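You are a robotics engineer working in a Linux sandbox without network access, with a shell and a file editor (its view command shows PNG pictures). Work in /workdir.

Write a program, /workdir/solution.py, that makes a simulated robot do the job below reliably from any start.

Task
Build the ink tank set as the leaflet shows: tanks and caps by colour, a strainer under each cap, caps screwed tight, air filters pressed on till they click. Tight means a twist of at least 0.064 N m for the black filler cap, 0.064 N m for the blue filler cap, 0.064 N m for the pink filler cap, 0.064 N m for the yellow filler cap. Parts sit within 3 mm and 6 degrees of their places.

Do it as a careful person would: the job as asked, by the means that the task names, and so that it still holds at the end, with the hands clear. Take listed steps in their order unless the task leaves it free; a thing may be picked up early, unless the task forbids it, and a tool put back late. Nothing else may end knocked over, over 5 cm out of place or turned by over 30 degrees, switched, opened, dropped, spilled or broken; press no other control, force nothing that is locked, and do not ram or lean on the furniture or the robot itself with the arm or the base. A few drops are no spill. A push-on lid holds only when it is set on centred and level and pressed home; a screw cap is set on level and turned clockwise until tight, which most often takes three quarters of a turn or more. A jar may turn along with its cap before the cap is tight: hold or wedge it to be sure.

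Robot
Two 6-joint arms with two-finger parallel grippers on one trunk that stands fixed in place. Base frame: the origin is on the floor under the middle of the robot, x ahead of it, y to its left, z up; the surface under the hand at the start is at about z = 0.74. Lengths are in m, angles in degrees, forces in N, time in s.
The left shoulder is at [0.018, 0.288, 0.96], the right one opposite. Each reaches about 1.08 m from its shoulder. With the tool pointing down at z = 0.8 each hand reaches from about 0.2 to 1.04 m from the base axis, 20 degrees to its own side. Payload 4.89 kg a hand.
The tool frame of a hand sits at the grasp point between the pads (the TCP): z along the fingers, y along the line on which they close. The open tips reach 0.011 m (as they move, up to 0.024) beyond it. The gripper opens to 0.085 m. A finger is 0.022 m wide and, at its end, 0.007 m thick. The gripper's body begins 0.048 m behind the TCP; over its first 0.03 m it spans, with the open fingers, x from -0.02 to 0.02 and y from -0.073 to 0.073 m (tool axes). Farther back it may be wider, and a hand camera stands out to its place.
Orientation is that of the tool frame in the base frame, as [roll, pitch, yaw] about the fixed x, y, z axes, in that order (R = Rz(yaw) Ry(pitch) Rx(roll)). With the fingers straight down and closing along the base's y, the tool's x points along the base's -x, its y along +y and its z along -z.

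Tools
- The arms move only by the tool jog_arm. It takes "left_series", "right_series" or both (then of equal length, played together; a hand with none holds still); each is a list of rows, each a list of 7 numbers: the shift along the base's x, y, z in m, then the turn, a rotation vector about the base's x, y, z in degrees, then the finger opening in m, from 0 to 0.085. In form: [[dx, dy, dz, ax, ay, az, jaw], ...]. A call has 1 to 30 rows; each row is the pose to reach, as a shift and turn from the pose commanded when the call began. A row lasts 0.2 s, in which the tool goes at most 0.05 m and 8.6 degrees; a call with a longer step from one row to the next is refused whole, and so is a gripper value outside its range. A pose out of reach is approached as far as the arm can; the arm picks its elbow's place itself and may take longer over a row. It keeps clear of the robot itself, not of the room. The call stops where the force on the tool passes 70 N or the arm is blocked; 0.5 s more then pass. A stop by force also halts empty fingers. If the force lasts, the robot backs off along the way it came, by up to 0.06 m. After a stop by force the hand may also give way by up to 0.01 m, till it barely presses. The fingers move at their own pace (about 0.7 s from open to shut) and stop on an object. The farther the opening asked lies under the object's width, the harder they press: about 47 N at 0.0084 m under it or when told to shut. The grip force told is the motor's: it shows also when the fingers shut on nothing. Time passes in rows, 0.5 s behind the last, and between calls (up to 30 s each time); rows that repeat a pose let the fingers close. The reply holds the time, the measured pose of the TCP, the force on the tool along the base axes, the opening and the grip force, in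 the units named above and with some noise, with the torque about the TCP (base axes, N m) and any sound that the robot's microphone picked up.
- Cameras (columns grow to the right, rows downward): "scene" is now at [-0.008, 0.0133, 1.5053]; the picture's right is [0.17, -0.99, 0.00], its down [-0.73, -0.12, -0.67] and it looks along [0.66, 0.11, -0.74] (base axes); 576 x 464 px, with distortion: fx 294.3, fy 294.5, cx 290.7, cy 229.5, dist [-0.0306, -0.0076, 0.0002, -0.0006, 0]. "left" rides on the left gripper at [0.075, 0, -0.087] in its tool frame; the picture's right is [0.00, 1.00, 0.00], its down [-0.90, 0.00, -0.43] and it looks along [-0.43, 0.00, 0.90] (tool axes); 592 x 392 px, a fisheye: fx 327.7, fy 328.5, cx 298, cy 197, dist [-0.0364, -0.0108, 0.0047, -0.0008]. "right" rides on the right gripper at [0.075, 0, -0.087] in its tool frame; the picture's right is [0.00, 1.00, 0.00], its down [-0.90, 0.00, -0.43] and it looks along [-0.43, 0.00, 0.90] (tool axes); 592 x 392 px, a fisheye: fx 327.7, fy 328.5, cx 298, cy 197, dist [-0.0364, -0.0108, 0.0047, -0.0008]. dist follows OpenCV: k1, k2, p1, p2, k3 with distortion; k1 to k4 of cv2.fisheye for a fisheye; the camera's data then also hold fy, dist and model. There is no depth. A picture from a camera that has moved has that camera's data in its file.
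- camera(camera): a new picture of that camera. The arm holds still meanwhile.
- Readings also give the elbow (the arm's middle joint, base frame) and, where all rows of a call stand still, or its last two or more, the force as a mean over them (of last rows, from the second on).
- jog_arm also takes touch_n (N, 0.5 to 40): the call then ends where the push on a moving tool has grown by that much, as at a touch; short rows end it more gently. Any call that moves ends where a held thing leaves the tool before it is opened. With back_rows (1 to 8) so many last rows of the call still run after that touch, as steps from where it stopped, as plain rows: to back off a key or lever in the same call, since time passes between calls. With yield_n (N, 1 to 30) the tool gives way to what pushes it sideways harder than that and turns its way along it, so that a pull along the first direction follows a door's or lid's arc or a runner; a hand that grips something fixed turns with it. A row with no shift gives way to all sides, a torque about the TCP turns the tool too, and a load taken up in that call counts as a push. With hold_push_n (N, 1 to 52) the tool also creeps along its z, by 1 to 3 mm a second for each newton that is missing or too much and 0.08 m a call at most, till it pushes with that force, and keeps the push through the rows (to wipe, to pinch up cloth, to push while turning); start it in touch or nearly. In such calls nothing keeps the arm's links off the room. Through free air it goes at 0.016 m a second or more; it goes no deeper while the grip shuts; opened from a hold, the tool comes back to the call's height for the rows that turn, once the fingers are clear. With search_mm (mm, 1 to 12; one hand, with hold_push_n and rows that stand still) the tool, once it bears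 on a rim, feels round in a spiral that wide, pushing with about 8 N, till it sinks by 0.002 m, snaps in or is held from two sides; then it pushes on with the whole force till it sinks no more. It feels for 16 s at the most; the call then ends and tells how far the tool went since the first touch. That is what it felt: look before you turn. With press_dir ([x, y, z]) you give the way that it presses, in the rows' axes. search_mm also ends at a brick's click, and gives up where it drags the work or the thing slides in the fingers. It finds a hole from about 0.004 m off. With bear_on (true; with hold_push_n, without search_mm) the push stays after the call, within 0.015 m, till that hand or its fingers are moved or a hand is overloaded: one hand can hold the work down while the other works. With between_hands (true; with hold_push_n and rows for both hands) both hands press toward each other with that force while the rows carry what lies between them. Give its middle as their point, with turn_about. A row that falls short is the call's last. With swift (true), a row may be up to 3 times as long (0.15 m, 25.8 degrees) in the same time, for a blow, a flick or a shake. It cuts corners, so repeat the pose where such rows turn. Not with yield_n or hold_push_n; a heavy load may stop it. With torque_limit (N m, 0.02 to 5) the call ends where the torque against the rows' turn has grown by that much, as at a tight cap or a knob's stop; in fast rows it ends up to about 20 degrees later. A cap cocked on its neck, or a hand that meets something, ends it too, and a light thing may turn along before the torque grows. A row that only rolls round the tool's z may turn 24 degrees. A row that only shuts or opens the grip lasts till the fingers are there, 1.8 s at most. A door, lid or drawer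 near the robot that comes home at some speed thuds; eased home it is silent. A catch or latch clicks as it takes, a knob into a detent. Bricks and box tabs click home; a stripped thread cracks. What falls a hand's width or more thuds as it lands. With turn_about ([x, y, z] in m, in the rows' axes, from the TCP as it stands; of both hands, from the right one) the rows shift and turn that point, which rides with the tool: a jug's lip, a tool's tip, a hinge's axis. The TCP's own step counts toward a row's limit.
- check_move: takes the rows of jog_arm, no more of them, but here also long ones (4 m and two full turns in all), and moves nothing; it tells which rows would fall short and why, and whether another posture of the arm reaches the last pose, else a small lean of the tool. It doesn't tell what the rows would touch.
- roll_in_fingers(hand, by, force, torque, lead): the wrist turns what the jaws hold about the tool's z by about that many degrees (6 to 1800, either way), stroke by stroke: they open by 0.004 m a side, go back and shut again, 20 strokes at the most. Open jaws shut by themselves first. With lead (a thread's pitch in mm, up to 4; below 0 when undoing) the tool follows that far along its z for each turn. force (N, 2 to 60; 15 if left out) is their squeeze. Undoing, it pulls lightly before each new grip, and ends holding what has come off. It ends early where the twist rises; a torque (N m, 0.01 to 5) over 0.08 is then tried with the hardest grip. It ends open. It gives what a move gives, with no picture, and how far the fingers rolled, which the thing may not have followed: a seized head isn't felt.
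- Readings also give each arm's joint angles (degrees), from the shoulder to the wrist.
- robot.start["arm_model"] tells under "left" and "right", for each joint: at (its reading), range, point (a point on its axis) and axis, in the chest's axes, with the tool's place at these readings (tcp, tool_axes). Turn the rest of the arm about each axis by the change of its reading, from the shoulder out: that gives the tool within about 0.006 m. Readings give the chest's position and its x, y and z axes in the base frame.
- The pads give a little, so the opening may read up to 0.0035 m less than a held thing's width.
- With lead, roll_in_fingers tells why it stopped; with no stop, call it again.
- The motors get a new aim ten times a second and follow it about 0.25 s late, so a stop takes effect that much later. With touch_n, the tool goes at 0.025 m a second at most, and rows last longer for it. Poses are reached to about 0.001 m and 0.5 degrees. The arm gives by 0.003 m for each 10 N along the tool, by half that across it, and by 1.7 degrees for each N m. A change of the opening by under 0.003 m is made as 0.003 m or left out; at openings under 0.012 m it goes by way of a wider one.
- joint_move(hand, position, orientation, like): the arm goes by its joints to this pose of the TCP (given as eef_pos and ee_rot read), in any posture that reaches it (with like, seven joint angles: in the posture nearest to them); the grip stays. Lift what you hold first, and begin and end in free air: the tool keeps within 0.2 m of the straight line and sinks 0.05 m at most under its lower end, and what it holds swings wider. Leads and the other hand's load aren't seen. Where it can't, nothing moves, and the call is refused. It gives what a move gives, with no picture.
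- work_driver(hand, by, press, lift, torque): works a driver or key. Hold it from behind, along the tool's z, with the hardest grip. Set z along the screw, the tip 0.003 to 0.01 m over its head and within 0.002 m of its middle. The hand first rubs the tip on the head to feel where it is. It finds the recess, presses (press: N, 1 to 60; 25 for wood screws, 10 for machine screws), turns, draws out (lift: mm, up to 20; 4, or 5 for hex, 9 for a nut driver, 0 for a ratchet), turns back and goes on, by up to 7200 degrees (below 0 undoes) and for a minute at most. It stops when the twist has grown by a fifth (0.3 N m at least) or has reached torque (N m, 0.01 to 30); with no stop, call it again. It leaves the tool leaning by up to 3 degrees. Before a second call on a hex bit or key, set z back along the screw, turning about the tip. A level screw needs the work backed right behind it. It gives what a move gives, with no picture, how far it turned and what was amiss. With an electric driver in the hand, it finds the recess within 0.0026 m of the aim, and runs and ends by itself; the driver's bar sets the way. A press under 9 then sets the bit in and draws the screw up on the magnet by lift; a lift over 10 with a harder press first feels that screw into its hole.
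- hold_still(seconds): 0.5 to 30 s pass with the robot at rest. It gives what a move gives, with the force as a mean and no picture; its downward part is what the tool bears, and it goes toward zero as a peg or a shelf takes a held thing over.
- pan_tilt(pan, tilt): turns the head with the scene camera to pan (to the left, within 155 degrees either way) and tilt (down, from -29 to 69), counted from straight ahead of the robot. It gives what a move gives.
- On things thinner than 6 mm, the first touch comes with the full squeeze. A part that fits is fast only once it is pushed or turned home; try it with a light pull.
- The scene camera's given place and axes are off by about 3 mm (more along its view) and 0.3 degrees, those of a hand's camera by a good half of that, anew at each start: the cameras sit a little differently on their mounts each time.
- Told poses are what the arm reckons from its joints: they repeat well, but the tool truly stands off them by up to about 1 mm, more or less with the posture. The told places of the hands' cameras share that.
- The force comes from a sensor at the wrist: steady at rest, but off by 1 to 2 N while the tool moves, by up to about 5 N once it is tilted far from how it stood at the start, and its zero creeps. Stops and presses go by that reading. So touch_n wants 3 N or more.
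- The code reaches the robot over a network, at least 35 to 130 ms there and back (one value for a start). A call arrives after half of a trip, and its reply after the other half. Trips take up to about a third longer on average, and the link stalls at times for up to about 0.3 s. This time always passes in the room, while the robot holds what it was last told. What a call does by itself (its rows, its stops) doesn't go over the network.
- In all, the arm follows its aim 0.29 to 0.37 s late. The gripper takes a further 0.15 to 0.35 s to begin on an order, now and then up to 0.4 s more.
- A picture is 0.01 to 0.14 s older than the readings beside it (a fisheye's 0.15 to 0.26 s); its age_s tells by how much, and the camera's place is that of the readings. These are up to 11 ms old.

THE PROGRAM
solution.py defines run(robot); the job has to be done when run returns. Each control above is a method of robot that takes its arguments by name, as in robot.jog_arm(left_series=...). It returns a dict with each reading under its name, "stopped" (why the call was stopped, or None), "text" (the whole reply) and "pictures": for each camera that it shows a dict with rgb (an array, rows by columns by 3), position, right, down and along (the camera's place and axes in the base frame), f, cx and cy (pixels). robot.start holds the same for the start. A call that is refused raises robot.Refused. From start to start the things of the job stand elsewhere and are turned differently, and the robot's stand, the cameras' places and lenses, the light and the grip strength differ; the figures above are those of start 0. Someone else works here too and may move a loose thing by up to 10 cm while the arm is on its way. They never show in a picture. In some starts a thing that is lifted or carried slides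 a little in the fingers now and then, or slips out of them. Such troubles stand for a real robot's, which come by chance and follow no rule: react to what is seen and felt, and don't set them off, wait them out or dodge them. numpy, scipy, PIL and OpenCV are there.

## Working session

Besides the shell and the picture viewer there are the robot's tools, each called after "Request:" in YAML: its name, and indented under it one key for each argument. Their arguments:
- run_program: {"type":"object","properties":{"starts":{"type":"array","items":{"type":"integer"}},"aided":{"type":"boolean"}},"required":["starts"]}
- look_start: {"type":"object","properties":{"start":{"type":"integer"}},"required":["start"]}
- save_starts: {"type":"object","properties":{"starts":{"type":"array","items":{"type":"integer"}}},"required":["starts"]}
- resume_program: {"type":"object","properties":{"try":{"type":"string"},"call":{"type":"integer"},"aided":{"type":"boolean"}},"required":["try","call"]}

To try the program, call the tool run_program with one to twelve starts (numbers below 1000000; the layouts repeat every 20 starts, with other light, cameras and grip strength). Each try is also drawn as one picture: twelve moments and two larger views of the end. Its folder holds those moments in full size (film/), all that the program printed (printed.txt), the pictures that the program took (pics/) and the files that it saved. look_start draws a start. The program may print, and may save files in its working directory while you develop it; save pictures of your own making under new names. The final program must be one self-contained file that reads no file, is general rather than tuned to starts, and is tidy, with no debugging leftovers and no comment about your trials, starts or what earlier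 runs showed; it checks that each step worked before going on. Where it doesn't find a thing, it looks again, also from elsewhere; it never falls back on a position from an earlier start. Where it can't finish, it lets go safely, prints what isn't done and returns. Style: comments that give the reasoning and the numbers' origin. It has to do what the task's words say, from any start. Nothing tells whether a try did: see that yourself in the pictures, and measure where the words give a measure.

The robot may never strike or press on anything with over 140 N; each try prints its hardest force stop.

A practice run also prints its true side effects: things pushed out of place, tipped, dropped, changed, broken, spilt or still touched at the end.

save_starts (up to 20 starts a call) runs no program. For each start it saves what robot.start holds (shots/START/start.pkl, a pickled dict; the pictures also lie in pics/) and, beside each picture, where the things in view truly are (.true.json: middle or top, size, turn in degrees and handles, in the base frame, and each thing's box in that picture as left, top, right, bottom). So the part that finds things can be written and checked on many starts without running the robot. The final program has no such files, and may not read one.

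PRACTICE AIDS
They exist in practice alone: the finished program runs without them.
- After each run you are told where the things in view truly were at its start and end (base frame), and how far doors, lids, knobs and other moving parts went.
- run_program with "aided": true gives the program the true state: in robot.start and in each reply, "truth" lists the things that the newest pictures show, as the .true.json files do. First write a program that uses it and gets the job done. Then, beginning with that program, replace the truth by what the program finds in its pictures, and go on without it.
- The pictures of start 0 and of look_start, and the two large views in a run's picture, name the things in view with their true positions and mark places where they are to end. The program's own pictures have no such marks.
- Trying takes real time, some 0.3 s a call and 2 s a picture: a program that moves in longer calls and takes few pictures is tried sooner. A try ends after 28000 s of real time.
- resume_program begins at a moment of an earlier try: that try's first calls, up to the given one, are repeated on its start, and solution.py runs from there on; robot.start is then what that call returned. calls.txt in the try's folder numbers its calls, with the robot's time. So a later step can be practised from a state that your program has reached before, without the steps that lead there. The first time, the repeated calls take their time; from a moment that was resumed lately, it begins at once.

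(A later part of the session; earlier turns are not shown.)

```bash
cd /workdir && cat trace.py dev.py runlib.py t_hand.py; ls runs; head -150 runs/012_start0/printed.txt
```

```text
# ======================= development tracing (not part of the final program)
import sys as _sys, time as _time, traceback as _tb
np.set_printoptions(precision=2,suppress=True,linewidth=200)
def P3(p): return 'None' if p is None else '(%.1f %.1f %.1f) y%.1f l%.1f'%(*(p[:3,3]*1000),yaw_of(p),lean_of(p))
def T3(p): return '(%.1f %.1f %.1f) y%.1f l%.1f'%(*(p[:3,3]*1000),tool_yaw(p),tool_lean(p))
def _who(skip=2):
    f=_sys._getframe(skip); n=[]
    while f and len(n)<3:
        c=f.f_code.co_name
        if c not in('follow','move','go','_call','_fit','w','<lambda>','<listcomp>','attempt','persist','install','build','run','<module>'): n.append(c)
        if c=='run': break
        f=f.f_back
    return '<'.join(n)
_N=[0]; _c0=Hand.call
def _call(self,tool,**a):
    r=_c0(self,tool,**a); _N[0]+=1
    opt={k:v for k,v in a.items() if not k.endswith('series')}
    extra=[l[:150] for l in r['text'].split('\n') if not l.startswith(('left_','right_','chest','head','clock','left joints','right joints','truth')) and l.strip()]
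    if tool=='camera': print('  #%d %s cam %s'%(_N[0],self.name[0],_who()))
    else: print('  #%d t%.0f %s %s n%d %s -> %s F%s Tz%.3f w%.1f/%.1f g%.0f %s'%(_N[0],r['clock'],self.name[0],_who(),len(a.get(self.name+'_series',[])),opt or '',T3(self.pose),self.force,self.reading('ft_torque')[2],self.reading('gripper_width')*1000,self.jaw*1000,self.reading('grasp_force'),extra or ''))
    return r
Hand.call=_call
_f0=Fit.__init__
def _fit(self,*a,**k):
    _f0(self,*a,**k); w=_who()
    if not w.startswith('search'): print('    fit',w,'%.2f/%d'%(self.score,self.count),self.step,P3(self.pose))
Fit.__init__=_fit
def _wrap(cls,name,after=None):
    f=getattr(cls,name)
    def w(self,*a,**k):
        print('>>',name,[getattr(x,'name',None) or (x[0].name if isinstance(x,list) and hasattr(x[0],'name') else x if isinstance(x,int) else '') for x in a],'cpu %.0f'%_time.process_time())
        r=f(self,*a,**k)
        if after: after(self,r,*a,**k)
        return r
    setattr(cls,name,w)
def _loc(self,r,views,fallen=False,only=None):
    for p in ([only] if only else self.parts): print('    at',p.name,P3(p.pose))
_wrap(Bench,'locate',_loc)
_wrap(Handler,'calibrate',lambda s,r,h:print('    mount',np.r_[h.mount[:3,3]*1000,turn_between(np.eye(4),h.mount)]))
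_wrap(Handler,'pick',lambda s,r,p,g:print('    held',P3(g.hand.held),'ref',P3(s.reference)))
_wrap(Job,'feel',lambda s,r,*a:print('    height %.1f'%(r*1000)))
for _n in('survey','find','set_down','relocate'): _wrap(Handler,_n)
for _n in('install','insert','inspect','screw','free_hands'): _wrap(Job,_n)
_r0=run
def run(robot):
    t0=_time.time()
    try: _r0(robot)
    finally: print('END real %.0f cpu %.0f calls %d'%(_time.time()-t0,_time.process_time(),_N[0]))
import glob, json, numpy as np, cv2
for f in sorted(glob.glob('/workdir/src/*.py')): exec(compile(open(f).read(),f,'exec'))
from lib import load
CAM=np.eye(4); _a=np.radians(25.46); CAM[:3,:3]=np.array([[0,1,0],[-np.cos(_a),0,-np.sin(_a)],[-np.sin(_a),0,np.cos(_a)]]).T; CAM[:3,3]=[0.075,0,-0.087]
def lv(png,mount=None,opening=0.085):
    v=View(load(png),mount)
    if v.fisheye: v.tool=v.told@inv(CAM); v.cover=[(gripper_shape(opening),v.tool)]
    return v
def draw(v,items,scale=4,crop=True,pad=14,gamma=1.0,others=()):
    im=cv2.resize((255*(np.clip(v.rgb,0,255)[:,:,::-1]/255)**gamma).astype(np.uint8),None,fx=scale,fy=scale,interpolation=cv2.INTER_CUBIC); A=[]
    for shape,pose in items:
        P,px,n,mix=expected_edges(v,shape,pose,others); o,s=find_edges(v,px,n,mix,2); A.append(px)
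        for p,oo,ss in zip(px,o,s):
            cv2.circle(im,tuple(int(round(c)) for c in (p+0.5)*scale-0.5),1,(0,255,0) if abs(oo)<1 and ss>EDGE_CONTRAST else (0,0,255),-1)
    if crop and len(np.concatenate(A)):
        A=np.concatenate(A); lo=np.maximum((A.min(0)-pad)*scale,0).astype(int); hi=((A.max(0)+pad)*scale).astype(int)
        im=im[lo[1]:hi[1],lo[0]:hi[0]]
    return im
def tile(ims,out,W=1800):
    rows=[];cur=[];w=0
    for i in ims:
        if w+i.shape[1]>W and cur: rows.append(cur);cur=[];w=0
        cur.append(i[:,:W]);w+=i.shape[1]
    rows.append(cur); H=[max(i.shape[0] for i in r) for r in rows]
    M=np.zeros((sum(H),max(sum(i.shape[1] for i in r) for r in rows),3),np.uint8);y=0
    for r,h in zip(rows,H):
        x=0
        for i in r: M[y:y+i.shape[0],x:x+i.shape[1]]=i;x+=i.shape[1]
        y+=h
    cv2.imwrite(out,M)
def P3(p): return '(%.1f %.1f %.1f) yaw %.2f lean %.2f'%(*(p[:3,3]*1000),yaw_of(p),lean_of(p))
np.set_printoptions(precision=2,suppress=True,linewidth=160)
def plane(v,pose,w,h,res=0.2,st=10):
    """picture of the plane z=0 of pose, x in w, y in h (mm)"""
    xs=np.arange(w[0],w[1],res); ys=np.arange(h[1],h[0],-res)
    P=carry(pose,np.stack(np.broadcast_arrays(xs[None,:],ys[:,None],0.0),-1)*MM)
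    im=cv2.remap(v.rgb,v.pixels(P).astype(np.float32),None,cv2.INTER_CUBIC).clip(0,255).astype(np.uint8)[:,:,::-1].copy()
    for x in np.arange(np.ceil(w[0]/st)*st,w[1],st):
        for y in np.arange(np.ceil(h[0]/st)*st,h[1],st):
            cv2.circle(im,(int((x-w[0])/res),int((h[1]-y)/res)),1,(0,0,255) if x and y else(0,255,0),-1)
    return im
from dev import *
import re
def cams(run):
    """(who, picture file, following fit lines) for each hand picture of a run"""
    L=open(f'{run}/printed.txt').read().split('\n'); files=[f for f in sorted(glob.glob(f'{run}/pics/*.png'),key=lambda f:int(f.split('/')[-1].split('_')[0])) if not f.split('/')[-1].startswith('000') and 'scene' not in f]
    out=[]; part=None; w=85
    for i,l in enumerate(L):
        m=re.match(r">> (pick|insert|inspect) \[(.*)\]",l)
        if m: part=[x for x in re.findall(r"'([^']*)'",m[2]) if x and x not in('left','right')][0]
        m=re.search(r' w([\d.]+)/',l)
        if m: w=float(m[1])
        if ' cam ' in l:
            fits=[]; j=i+1
            while j<len(L) and L[j].startswith('    fit'): fits.append(L[j]); j+=1
            out.append(dict(n=int(l.split()[0][1:]),hand=l.split()[1],who=l.split()[3],file=files[len(out)],fits=fits,part=part,w=w,line=i+1))
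    return out
def fitpose(l):
    m=re.search(r'\(([-\d.]+) ([-\d.]+) ([-\d.]+)\) y([-\d.]+)',l); return standing((float(m[1])*MM,float(m[2])*MM),float(m[4]),float(m[3])*MM)
def mount(run):
    for l in open(f'{run}/printed.txt'):
        if l.startswith('    mount'): return nudged(np.eye(4),[float(x) for x in re.findall(r'[-\d.]+',l)])
from dev import *
M=nudged(np.eye(4),[-0.6,-0.36,2.31,-0.16,0.1,0.06])
ims=[]
for n,p,z,w in (('265',make_cap('black'),35.4,28.8),('268',make_cap('black'),35.4,28.8),('506',make_cap('yellow'),35.4,28.8),('509',make_cap('yellow'),35.4,28.8),('360',make_cap('blue'),35.4,28.8),('595',make_filter(),31.5,17.2),('598',make_filter(),31.5,17.2),('183',make_strainer(),42.6,20.2),('186',make_strainer(),42.6,20.2)):
    v=lv(f'runs/012_start0/pics/{n}_left.png',M,w*MM)
    pose=v.tool@shift(-0.5*MM,0.6*MM,z*MM)@DOWN
    f=Fit([v],p.shape,pose,(3,0.6,3,0.5,8,0.5),(12,8,5,3,2,2)); print(n,'%.2f'%f.score,f.count,f.step)
    P,px,nn,mix=expected_edges(v,p.shape,f.pose); o,s=find_edges(v,px,nn,mix,3); print('   ',np.round(o[::3],1))
    ims.append(draw(v,[(p.shape,f.pose)],5,gamma=0.7))
tile(ims,'v/m.png')
002_start0
003_start0
004_start0
005_start0
006_start0
007_start0
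008_start0
009_start0
010_start20
010_start21
010_start22
010_start23
010_start24
010_start25
010_start26
010_start27
010_start28
010_start29
011_start0
012_start0
>> survey [] cpu 0
  #1 t3 r travel<survey n9  -> (469.8 -599.5 1080.1) y-0.1 l0.2 F[ 0.   0.5 -1. ] Tz0.000 w85.1/85.0 g0 
  #2 t6 l travel<survey n14  -> (729.3 549.8 1099.8) y-0.2 l21.2 F[-0.8 -0.1  1.5] Tz0.020 w85.1/85.0 g0 
  #3 l cam look<look<survey
  #4 t8 l travel<survey n7  -> (560.0 550.4 1060.2) y-0.0 l10.0 F[-0.1 -0.4  0.8] Tz0.000 w85.1/85.0 g0 
  #5 l cam look<look<survey
  #6 t10 l travel<survey n4  -> (470.1 599.8 1079.8) y-0.1 l0.3 F[ 0.6  0.3 -0.4] Tz0.000 w85.1/85.0 g0 
  #7 t14 r travel<survey n12  -> (559.8 -249.7 1060.0) y-0.1 l10.1 F[ 0.  -0.1  0. ] Tz0.010 w85.1/85.0 g0 
  #8 r cam look<look<survey
  #9 t16 r travel<survey n7  -> (730.5 -249.9 1099.9) y-0.1 l21.0 F[ 0.1  1.  -0.4] Tz0.070 w85.1/85.0 g0 
  #10 r cam look<look<survey
  #11 t19 r travel<survey n11  -> (469.8 -599.9 1079.9) y-0.0 l0.1 F[-0.1 -0.2 -0.3] Tz0.000 w85.1/85.0 g0 
  #12 t23 l travel<survey n14  -> (559.8 119.8 1060.1) y-0.2 l9.8 F[-0.4  0.9  1.2] Tz0.020 w85.1/85.0 g0 
  #13 l cam look<look<survey
  #14 t25 l travel<survey n5  -> (716.3 126.5 1100.1) y0.2 l21.0 F[-2.3 -0.3  1.2] Tz-0.010 w85.1/85.0 g0 
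  #15 t27 l travel<survey n5 {'touch_n': 6} -> (729.5 120.2 1100.3) y0.2 l21.1 F[-0.8 -0.5  1.1] Tz-0.010 w85.1/85.0 g0 
  #16 l cam look<look<survey
>> locate [''] cpu 1
    at leaflet (918.4 95.5 739.8) y-97.5 l30.0
    at holder (685.7 155.7 740.0) y-83.9 l0.0
    at cover plate (812.4 429.8 752.0) y-97.1 l0.0
    at yellow tank (692.2 376.3 740.0) y11.3 l0.1
    at pink tank (794.7 603.9 740.0) y67.5 l0.0
    at blue tank (603.6 432.4 740.0) y87.1 l0.1
    at black tank (627.6 547.7 740.0) y96.3 l0.1
    at strainer rack (825.6 -142.2 740.0) y90.0 l0.0
    at yellow cap (587.7 -176.4 740.0) y-0.0 l0.0
    at pink cap (558.2 14.0 740.0) y-0.0 l0.0
    at blue cap (598.4 -279.4 740.0) y-0.0 l0.0
    at black cap (656.2 6.0 740.0) y0.0 l0.0
    at strainer (726.7 -123.3 740.0) y-0.0 l0.0
    at strainer (689.3 -191.4 740.0) y-0.0 l0.0
    at strainer (777.5 -80.0 740.0) y0.0 l0.0
    at strainer (642.2 -174.0 740.0) y0.0 l0.0
    at air filter (806.9 6.2 740.0) y0.0 l0.0
    at air filter (786.3 63.5 740.0) y-0.0 l0.0
    at air filter (649.6 -71.6 740.0) y-0.0 l0.0
    at air filter (657.2 -287.9 740.0) y0.0 l0.0
    at plate stand (812.4 429.8 740.0) y-97.1 l0.0
>> install ['black tank', 0] cpu 41
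>> calibrate ['left'] cpu 41
  #17 t61 l travel<calibrate n18  -> (685.6 155.4 879.0) y-111.4 l0.1 F[-0.2  0.1 -0.1] Tz0.010 w85.1/85.0 g0 
  #18 l cam look<calibrate
    fit confirm<sight<calibrate 0.62/364 [-1.83  0.2   0.36 -0.14 -0.38  0.21] (685.7 157.5 740.4) y-83.7 l0.4
  #19 t65 l travel<calibrate n16  -> (685.5 155.3 879.1) y-11.7 l0.1 F[0.3 0.  0.6] Tz0.010 w85.1/85.0 g0 
  #20 l cam look<calibrate
    fit confirm<sight<calibrate 0.79/484 [ 0.3  -0.49  0.38 -0.08 -0.05 -0.41] (685.2 157.2 740.4) y-84.1 l0.1
  #21 t70 l travel<calibrate n16  -> (685.5 155.2 879.1) y88.3 l0.1 F[0.5 0.6 0.8] Tz0.000 w85.1/85.0 g0 
  #22 l cam look<calibrate
    fit confirm<sight<calibrate 0.72/371 [ 2.09  0.18  0.35 -0.25  0.32 -0.11] (685.6 155.1 740.4) y-84.2 l0.4
    fit calibrate 0.87/1214 [-1.18  0.69  0.1  -0.09  0.02  0.09] (686.2 156.4 740.1) y-84.2 l0.1
    mount [-0.6  -0.36  2.31 -0.16  0.1   0.06]
>> pick ['black tank', ''] cpu 42
  #23 t73 l travel<pick<fetch n10  -> (627.3 548.4 885.1) y96.2 l0.3 F[-0.1  0.1  0.7] Tz0.030 w68.4/68.0 g0 
  #24 t75 l travel<pick<fetch n6 {'touch_n': 6} -> (627.9 548.2 862.1) y96.2 l0.3 F[0.2 0.9 0.6] Tz0.030 w68.4/68.0 g0 
  #25 l cam look<pick<fetch
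    fit confirm<sight<pick 0.98/253 [-0.07 -1.49 -0.13 -0.01  0.04  0.45] (629.1 547.8 739.9) y96.7 l0.1
  #26 t76 l pick<fetch n1  -> (628.9 547.7 862.1) y96.7 l0.4 F[-0.6  0.3 -0.1] Tz0.020 w68.4/68.0 g0 
  #27 t80 l pick<fetch n15 {'touch_n': 5} -> (629.2 547.9 806.0) y96.7 l0.4 F[-0.7  0.8  0.4] Tz0.010 w68.4/68.0 g0 
  #28 t82 l set_jaw<pick<fetch n3  -> (629.2 547.8 806.2) y96.7 l0.4 F[-0.2  0.4  0.7] Tz0.000 w56.0/50.0 g28 
  #29 l cam look<pick<fetch
    fit confirm<pick<fetch 0.91/171 [-0.07  0.69 -0.07 -0.01  0.17 -0.79] (628.4 547.7 739.8) y95.9 l0.2
    fit fit_in_fingers<pick<fetch 0.95/171 [-0.15  0.02 -0.3   0.04  0.3   0.08] (628.4 547.5 739.5) y96.0 l0.5
  #30 t84 l pick<fetch n5  -> (629.1 548.0 862.2) y96.7 l0.3 F[ 0.   0.8 -0.8] Tz0.010 w56.0/50.0 g27 
    held (0.3 1.1 66.4) y-179.2 l179.5 ref (0.4 1.1 66.7) y-179.3 l179.2
>> insert ['left', 'black tank', '', 0] cpu 42
  #31 t89 l travel<view_set<insert n21  -> (674.9 239.0 933.9) y-51.9 l0.2 F[ 0.5  0.3 -0.7] Tz0.000 w56.0/50.0 g27 
  #32 t91 l travel<view_set<insert n6  -> (684.3 174.4 934.3) y-83.2 l0.4 F[ 0.3  0.1 -0.5] Tz0.020 w56.0/50.0 g27 
  #33 l cam look<look<view_set
    fit fit_in_fingers<look<view_set 0.84/171 [-2.29 -0.54 -0.27  0.55  0.42  0.43] (684.4 176.5 867.7) y-83.5 l0.7
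    fit confirm<sight<view_set 0.92/200 [-0.28 -0.19  0.08 -0.11  0.05  0.14] (686.0 156.6 740.1) y-84.0 l0.1
  #34 t92 l travel<insert n3  -> (678.2 232.6 934.4) y-83.7 l0.8 F[-0.1 -0.3 -0.6] Tz0.010 w56.0/50.0 g27 
  #35 t97 l travel<insert n20 {'touch_n': 6} -> (678.4 232.3 840.7) y-83.7 l0.7 F[0.3 0.6 0.4] Tz0.010 w56.0/50.0 g27 
  #36 t98 l insert n2  -> (678.5 232.5 837.4) y-83.7 l0.7 F[0.2 0.2 0.4] Tz0.000 w56.0/50.0 g27 
  #37 t104 l insert n21 {'touch_n': 4} -> (678.2 232.3 814.3) y-83.7 l0.7 F[0.5 0.2 1.1] Tz0.010 w56.0/50.0 g27 ["stopped in row 21 (left hand): the force on the tool changed by as much as was asked; the commanded pose now lies on the row's line, as far along as t"]
  #38 t105 l ease<insert n1  -> (678.2 232.3 814.3) y-83.7 l0.7 F[ 0.4 -0.3  1.1] Tz0.020 w56.0/50.0 g27 
  #39 t106 l set_jaw<let_go<insert n3  -> (678.2 232.3 814.3) y-83.7 l0.7 F[0.5 0.  0.9] Tz0.010 w66.1/66.0 g0 
  #40 t108 l let_go<insert n4  -> (678.1 232.5 885.6) y-83.7 l0.7 F[-0.2  0.1  0.6] Tz0.000 w66.1/66.0 g0 
>> inspect ['left', 'black tank'] cpu 42
  #41 t112 l travel<view_set<inspect n15  -> (697.4 236.0 886.2) y6.0 l0.2 F[0.2 0.1 0.5] Tz0.000 w66.1/66.0 g0 
  #42 l cam look<look<view_set
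    fit confirm<sight<view_set 0.91/716 [-0.39 -0.56 -0.19 -0.03 -0.19  0.17] (685.4 156.9 739.8) y-83.8 l0.2
    fit inspect 0.98/233 [-0.35  0.46 -0.28  0.33 -0.01  0.02] (677.4 234.9 747.7) y-83.8 l0.3
>> install ['blue tank', 1] cpu 42
>> pick ['blue tank', ''] cpu 42
  #43 t115 l travel<pick<fetch n12  -> (603.1 432.0 885.1) y87.3 l0.2 F[0.4 0.2 0. ] Tz0.010 w68.8/68.0 g0 
  #44 t117 l travel<pick<fetch n6 {'touch_n': 6} -> (602.9 432.1 862.6) y87.4 l0.1 F[0.4 0.7 1.1] Tz0.020 w68.8/68.0 g0 
  #45 l cam look<pick<fetch
    fit confirm<sight<pick 0.99/293 [ 0.97 -2.26 -0.13 -0.02  0.1   0.7 ] (606.0 433.3 739.9) y87.8 l0.1
  #46 t119 l pick<fetch n1  -> (605.7 433.5 862.6) y87.9 l0.1 F[-0.2  0.1  0.1] Tz0.010 w68.8/68.0 g0 
  #47 t122 l pick<fetch n15 {'touch_n': 5} -> (605.9 433.5 806.3) y87.9 l0.1 F[ 1.5 -0.1  0.2] Tz0.000 w68.8/68.0 g0 
  #48 t124 l set_jaw<pick<fetch n3  -> (605.9 433.4 806.4) y87.9 l0.2 F[1.7 0.2 0.3] Tz0.000 w56.0/50.0 g24 
  #49 l cam look<pick<fetch
    fit confirm<pick<fetch 0.91/185 [-0.11  0.94 -0.09  0.02  0.14 -0.19] (605.0 433.2 739.8) y87.7 l0.2
    fit fit_in_fingers<pick<fetch 0.98/185 [-0.19  0.02 -0.36  0.04  0.35  0.04] (605.0 433.0 739.4) y87.7 l0.5
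  #50 t126 l pick<fetch n5  -> (605.3 433.3 861.6) y87.9 l0.1 F[ 0.1  0.6 -0.3] Tz0.000 w56.0/50.0 g24 
    held (0.5 1.0 66.6) y-179.8 l179.6 ref (0.7 1.0 67.0) y-179.8 l179.3
>> insert ['left', 'blue tank', '', 1] cpu 42
  #51 t131 l travel<view_set<insert n21  -> (677.3 165.3 934.6) y-60.0 l0.5 F[0.2 0.8 0.2] Tz-0.010 w56.0/50.0 g24 
  #52 t133 l travel<view_set<insert n5  -> (688.6 123.0 934.3) y-83.4 l0.4 F[-0.1  0.  -0.4] Tz0.000 w56.0/50.0 g24 
  #53 l cam look<look<view_set
    fit fit_in_fingers<look<view_set 0.84/184 [-2.08 -0.51 -0.32  0.47  0.51  0.28] (688.5 125.2 867.4) y-83.4 l0.6
    fit confirm<sight<view_set 0.89/271 [ 0.    0.21  0.11 -0.25 -0.19  0.01] (685.6 157.0 740.1) y-83.8 l0.3
  #54 t135 l travel<insert n3  -> (682.9 180.5 934.5) y-83.9 l0.4 F[ 0.6  0.1 -0.4] Tz-0.010 w56.0/50.0 g24 
  #55 t139 l travel<insert n20 {'touch_n': 6} -> (682.8 181.0 840.8) y-83.9 l0.4 F[0.4 0.5 0.3] Tz0.000 w56.0/50.0 g24 
  #56 t141 l insert n2  -> (682.8 181.2 837.8) y-83.9 l0.4 F[0.2 0.  0.3] Tz0.020 w56.0/50.0 g23 
  #57 t146 l insert n21 {'touch_n': 4} -> (683.2 181.1 815.0) y-83.9 l0.8 F[-0.4 -0.1  3.9] Tz0.020 w56.0/50.0 g24 
  #58 t147 l insert n3 {'touch_n': 4} -> (683.1 180.9 814.9) y-83.9 l0.6 F[0. 0. 1.] Tz0.000 w56.0/50.0 g24 ["stopped in row 3 (left hand): the force on the tool changed by as much as was asked; the commanded pose now lies on the row's line, as far along as th"]
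  #59 t148 l ease<insert n1  -> (683.1 181.0 815.0) y-83.9 l0.7 F[-0.2 -0.3  0.4] Tz0.010 w56.0/50.0 g24 
  #60 t150 l set_jaw<let_go<insert n3  -> (683.2 181.0 814.9) y-83.9 l0.7 F[-0.2 -0.2  0.2] Tz0.010 w66.1/66.0 g0 
  #61 t151 l let_go<insert n4  -> (682.8 181.0 885.6) y-83.9 l0.7 F[-0.4 -0.2  0.3] Tz-0.010 w66.1/66.0 g0 
>> inspect ['left', 'blue tank'] cpu 42
  #62 t155 l travel<view_set<inspect n15  -> (702.2 185.3 885.5) y6.3 l0.3 F[-0.5  0.   0.7] Tz0.000 w66.1/66.0 g0 
  #63 l cam look<look<view_set
    fit confirm<sight<view_set 0.94/888 [ 0.06 -0.55 -0.12  0.04 -0.16  0.15] (685.0 156.8 739.9) y-83.7 l0.2
    fit inspect 0.99/270 [-0.15  0.09 -0.69  0.02 -0.05 -0.08] (682.3 182.8 747.3) y-83.8 l0.1
>> install ['pink tank', 2] cpu 43
>> pick ['pink tank', ''] cpu 43
  #64 t158 l travel<pick<fetch n11  -> (794.5 604.4 885.1) y67.5 l0.2 F[-0.6  0.4  0.1] Tz0.020 w68.8/68.0 g0 
  #65 t160 l travel<pick<fetch n6 {'touch_n': 6} -> (794.5 604.2 862.5) y67.5 l0.2 F[0.4 0.9 1. ] Tz0.010 w68.8/68.0 g0 
  #66 l cam look<pick<fetch
    fit confirm<sight<pick 0.99/292 [-1.37 -1.47 -0.11  0.   -0.02 -0.48] (795.5 602.1 739.9) y67.0 l0.0
  #67 t161 l pick<fetch n1  -> (795.8 602.7 862.2) y67.0 l0.3 F[0.1 0.8 0.2] Tz0.010 w68.8/68.0 g0 
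  #68 t165 l pick<fetch n15 {'touch_n': 5} -> (796.0 602.6 805.7) y67.1 l0.2 F[0.7 1.2 0.2] Tz0.010 w68.8/68.0 g0 
  #69 t168 l set_jaw<pick<fetch n3  -> (796.0 602.6 805.8) y67.1 l0.3 F[0.6 1.4 0.5] Tz0.010 w56.0/50.0 g23 
  #70 l cam look<pick<fetch
    fit confirm<pick<fetch 0.96/187 [-0.12  1.21  0.    0.05  0.27 -0.15] (794.4 602.5 739.9) y66.9 l0.3
    fit fit_in_fingers<pick<fetch 0.98/187 [-0.07  0.03 -0.17  0.03  0.18  0.03] (794.3 602.4 739.7) y66.9 l0.5
  #71 t170 l pick<fetch n5  -> (794.8 601.9 861.9) y67.1 l0.2 F[ 0.6 -0.1 -0.5] Tz0.010 w56.0/50.0 g23 
    held (0.7 1.8 65.9) y-179.8 l179.6 ref (0.7 1.8 66.1) y-179.8 l179.5
>> insert ['left', 'pink tank', '', 2] cpu 43
  #72 t175 l travel<view_set<insert n21  -> (693.9 70.4 934.1) y-83.4 l0.8 F[-0.1  0.7 -0.9] Tz0.000 w56.0/50.0 g23 
  #73 t176 l travel<view_set<insert n2  -> (693.7 70.3 933.7) y-83.5 l0.4 F[1.2 0.  0.3] Tz-0.010 w56.0/50.0 g23 
  #74 l cam look<look<view_set
    fit fit_in_fingers<look<view_set 0.65/187 [-2.02 -0.46  0.11  0.92  0.38  0.37] (694.4 72.8 867.9) y-83.3 l1.0
    fit confirm<sight<view_set 0.94/319 [-0.05  0.22  0.16 -0.27 -0.39  0.08] (685.3 156.9 740.2) y-83.6 l0.5
  #75 t178 l travel<insert n3  -> (687.9 129.1 933.4) y-83.9 l1.4 F[0.2 0.1 0.5] Tz0.010 w56.0/50.0 g24 
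  #76 t182 l travel<insert n20 {'touch_n': 6} -> (688.3 129.3 840.2) y-83.9 l1.4 F[-0.7  0.5  0. ] Tz0.010 w56.0/50.0 g23 
  #77 t184 l insert n2  -> (688.4 129.1 836.8) y-83.9 l1.4 F[-0.3  0.4  0.1] Tz0.040 w56.0/50.0 g23 
  #78 t186 l insert n21 {'touch_n': 4} -> (688.5 129.2 833.4) y-83.9 l1.4 F[-0.2 -0.6  0.7] Tz0.020 w56.0/50.0 g23 ["stopped in row 7 (left hand): the force on the tool changed by as much as was asked; the commanded pose now lies on the row's line, as far along as th"]
  #79 t187 l insert n2  -> (686.9 128.9 836.5) y-83.5 l1.2 F[ 0.6 -0.4  0.2] Tz0.000 w56.0/50.0 g23 
  #80 t189 l insert n21 {'touch_n': 4} -> (686.7 128.7 833.6) y-83.6 l1.1 F[ 0.3 -0.6  1.2] Tz0.020 w56.0/50.0 g23 ["stopped in row 6 (left hand): the force on the tool changed by as much as was asked; the commanded pose now lies on the row's line, as far along as th"]
  #81 t190 l insert n2  -> (687.6 130.1 837.2) y-83.6 l1.2 F[-0.3 -0.2 -0.2] Tz0.000 w56.0/50.0 g23 
  #82 t192 l insert n21 {'touch_n': 4} -> (687.7 130.0 833.5) y-83.6 l1.1 F[0.4 0.2 0.6] Tz0.020 w56.0/50.0 g23 ["stopped in row 6 (left hand): the force on the tool changed by as much as was asked; the commanded pose now lies on the row's line, as far along as th"]
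  #83 t193 l insert n2  -> (687.3 127.5 836.7) y-83.6 l1.2 F[0.5 0.6 0.5] Tz0.010 w56.0/50.0 g24 
  #84 t195 l insert n21 {'touch_n': 4} -> (687.7 127.4 833.5) y-83.6 l1.2 F[-0.2  0.5  0.9] Tz0.020 w56.0/50.0 g23 ["stopped in row 7 (left hand): the force on the tool changed by as much as was asked; the commanded pose now lies on the row's line, as far along as th"]
  #85 t196 l insert n2  -> (689.3 131.0 836.8) y-83.6 l1.2 F[ 0.5  0.2 -0.2] Tz0.000 w56.0/50.0 g23 
  #86 t199 l insert n21 {'touch_n': 4} -> (689.8 130.1 825.1) y-83.8 l1.4 F[ 0.8 -1.3 -0.2] Tz0.030 w56.0/50.0 g23 ["stopped in row 13 (left hand): the force on the tool changed by as much as was asked; the commanded pose now lies on the row's line, as far along as t"]
  #87 t201 l insert n3  -> (688.8 127.8 836.8) y-83.8 l1.3 F[ 0.6 -0.1 -0.2] Tz0.000 w56.0/50.0 g23 
  #88 t203 l insert n21 {'touch_n': 4} -> (689.4 128.4 831.2) y-83.7 l1.1 F[ 0.7  1.  -0.4] Tz0.010 w56.0/50.0 g23 ["stopped in row 8 (left hand): the force on the tool changed by as much as was asked; the commanded pose now lies on the row's line, as far along as th"]
```

```bash
cd /workdir && head -40 runs/012_start0/calls.txt; ls -la --time-style=full-iso runs/012_start0 runs/012_start0/pics | head -40
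```

```text
1 2.6 s jog_arm
2 6.2 s jog_arm
3 6.3 s camera
4 8.5 s jog_arm
5 8.7 s camera
6 10.3 s jog_arm
7 13.5 s jog_arm
8 13.6 s camera
9 13.7 s camera
10 15.9 s jog_arm
11 16.1 s camera
12 19.1 s jog_arm
13 22.7 s jog_arm
14 22.8 s camera
15 24.8 s jog_arm
16 26.6 s jog_arm
17 26.8 s camera
18 61.2 s jog_arm
19 61.3 s camera
20 65.3 s jog_arm
21 65.5 s camera
22 69.5 s jog_arm
23 69.6 s camera
24 72.7 s jog_arm
25 74.7 s jog_arm
26 74.8 s camera
27 75.8 s jog_arm
28 79.7 s jog_arm
29 81.7 s jog_arm
30 81.8 s camera
31 83.6 s jog_arm
32 88.7 s jog_arm
33 90.7 s jog_arm
34 90.8 s camera
35 92.2 s jog_arm
36 97.0 s jog_arm
37 98.2 s jog_arm
38 103.7 s jog_arm
39 104.7 s jog_arm
40 106.5 s jog_arm
runs/012_start0:
total 1736
drwxr-xr-x  4 agent agent    4096 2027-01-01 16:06:41.478609848 +0000 .
drwxr-xr-x 22 agent agent    4096 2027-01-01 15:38:12.306537758 +0000 ..
-rw-r--r--  1 agent agent   13211 1970-01-01 00:00:00.000000000 +0000 calls.txt
drwxr-xr-x  2 agent agent    4096 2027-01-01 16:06:41.242609838 +0000 film
-rw-r--r--  1 agent agent 1545571 1970-01-01 00:00:00.000000000 +0000 film.png
drwxr-xr-x  2 agent agent   12288 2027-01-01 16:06:15.605900021 +0000 pics
-rw-r--r--  1 agent agent   98894 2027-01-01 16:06:19.262688496 +0000 printed.txt
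-rw-r--r--  1 agent agent   79269 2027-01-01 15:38:12.310537758 +0000 solution.py

runs/012_start0/pics:
total 26676
drwxr-xr-x 2 agent agent  12288 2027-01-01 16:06:15.605900021 +0000 .
drwxr-xr-x 4 agent agent   4096 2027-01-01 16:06:41.478609848 +0000 ..
-rw-r--r-- 1 agent agent    268 1970-01-01 00:00:00.000000000 +0000 000_left.json
-rw-r--r-- 1 agent agent 285307 1970-01-01 00:00:00.000000000 +0000 000_left.png
-rw-r--r-- 1 agent agent    272 1970-01-01 00:00:00.000000000 +0000 000_right.json
-rw-r--r-- 1 agent agent 282566 1970-01-01 00:00:00.000000000 +0000 000_right.png
-rw-r--r-- 1 agent agent    277 1970-01-01 00:00:00.000000000 +0000 000_scene.json
-rw-r--r-- 1 agent agent 401602 1970-01-01 00:00:00.000000000 +0000 000_scene.png
-rw-r--r-- 1 agent agent    274 1970-01-01 00:00:00.000000000 +0000 004_left.json
-rw-r--r-- 1 agent agent 286118 1970-01-01 00:00:00.000000000 +0000 004_left.png
-rw-r--r-- 1 agent agent    273 1970-01-01 00:00:00.000000000 +0000 006_left.json
-rw-r--r-- 1 agent agent 277108 1970-01-01 00:00:00.000000000 +0000 006_left.png
-rw-r--r-- 1 agent agent    274 1970-01-01 00:00:00.000000000 +0000 010_right.json
-rw-r--r-- 1 agent agent 278460 1970-01-01 00:00:00.000000000 +0000 010_right.png
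-rw-r--r-- 1 agent agent    277 1970-01-01 00:00:00.000000000 +0000 011_scene.json
-rw-r--r-- 1 agent agent 404248 1970-01-01 00:00:00.000000000 +0000 011_scene.png
-rw-r--r-- 1 agent agent    274 1970-01-01 00:00:00.000000000 +0000 013_right.json
-rw-r--r-- 1 agent agent 278371 1970-01-01 00:00:00.000000000 +0000 013_right.png
-rw-r--r-- 1 agent agent    270 1970-01-01 00:00:00.000000000 +0000 017_left.json
-rw-r--r-- 1 agent agent 283858 1970-01-01 00:00:00.000000000 +0000 017_left.png
-rw-r--r-- 1 agent agent    273 1970-01-01 00:00:00.000000000 +0000 021_left.json
-rw-r--r-- 1 agent agent 291009 1970-01-01 00:00:00.000000000 +0000 021_left.png
-rw-r--r-- 1 agent agent    279 1970-01-01 00:00:00.000000000 +0000 024_left.json
-rw-r--r-- 1 agent agent 285490 1970-01-01 00:00:00.000000000 +0000 024_left.png
-rw-r--r-- 1 agent agent    277 1970-01-01 00:00:00.000000000 +0000 026_left.json
-rw-r--r-- 1 agent agent 285441 1970-01-01 00:00:00.000000000 +0000 026_left.png
-rw-r--r-- 1 agent agent    274 1970-01-01 00:00:00.000000000 +0000 029_left.json
```

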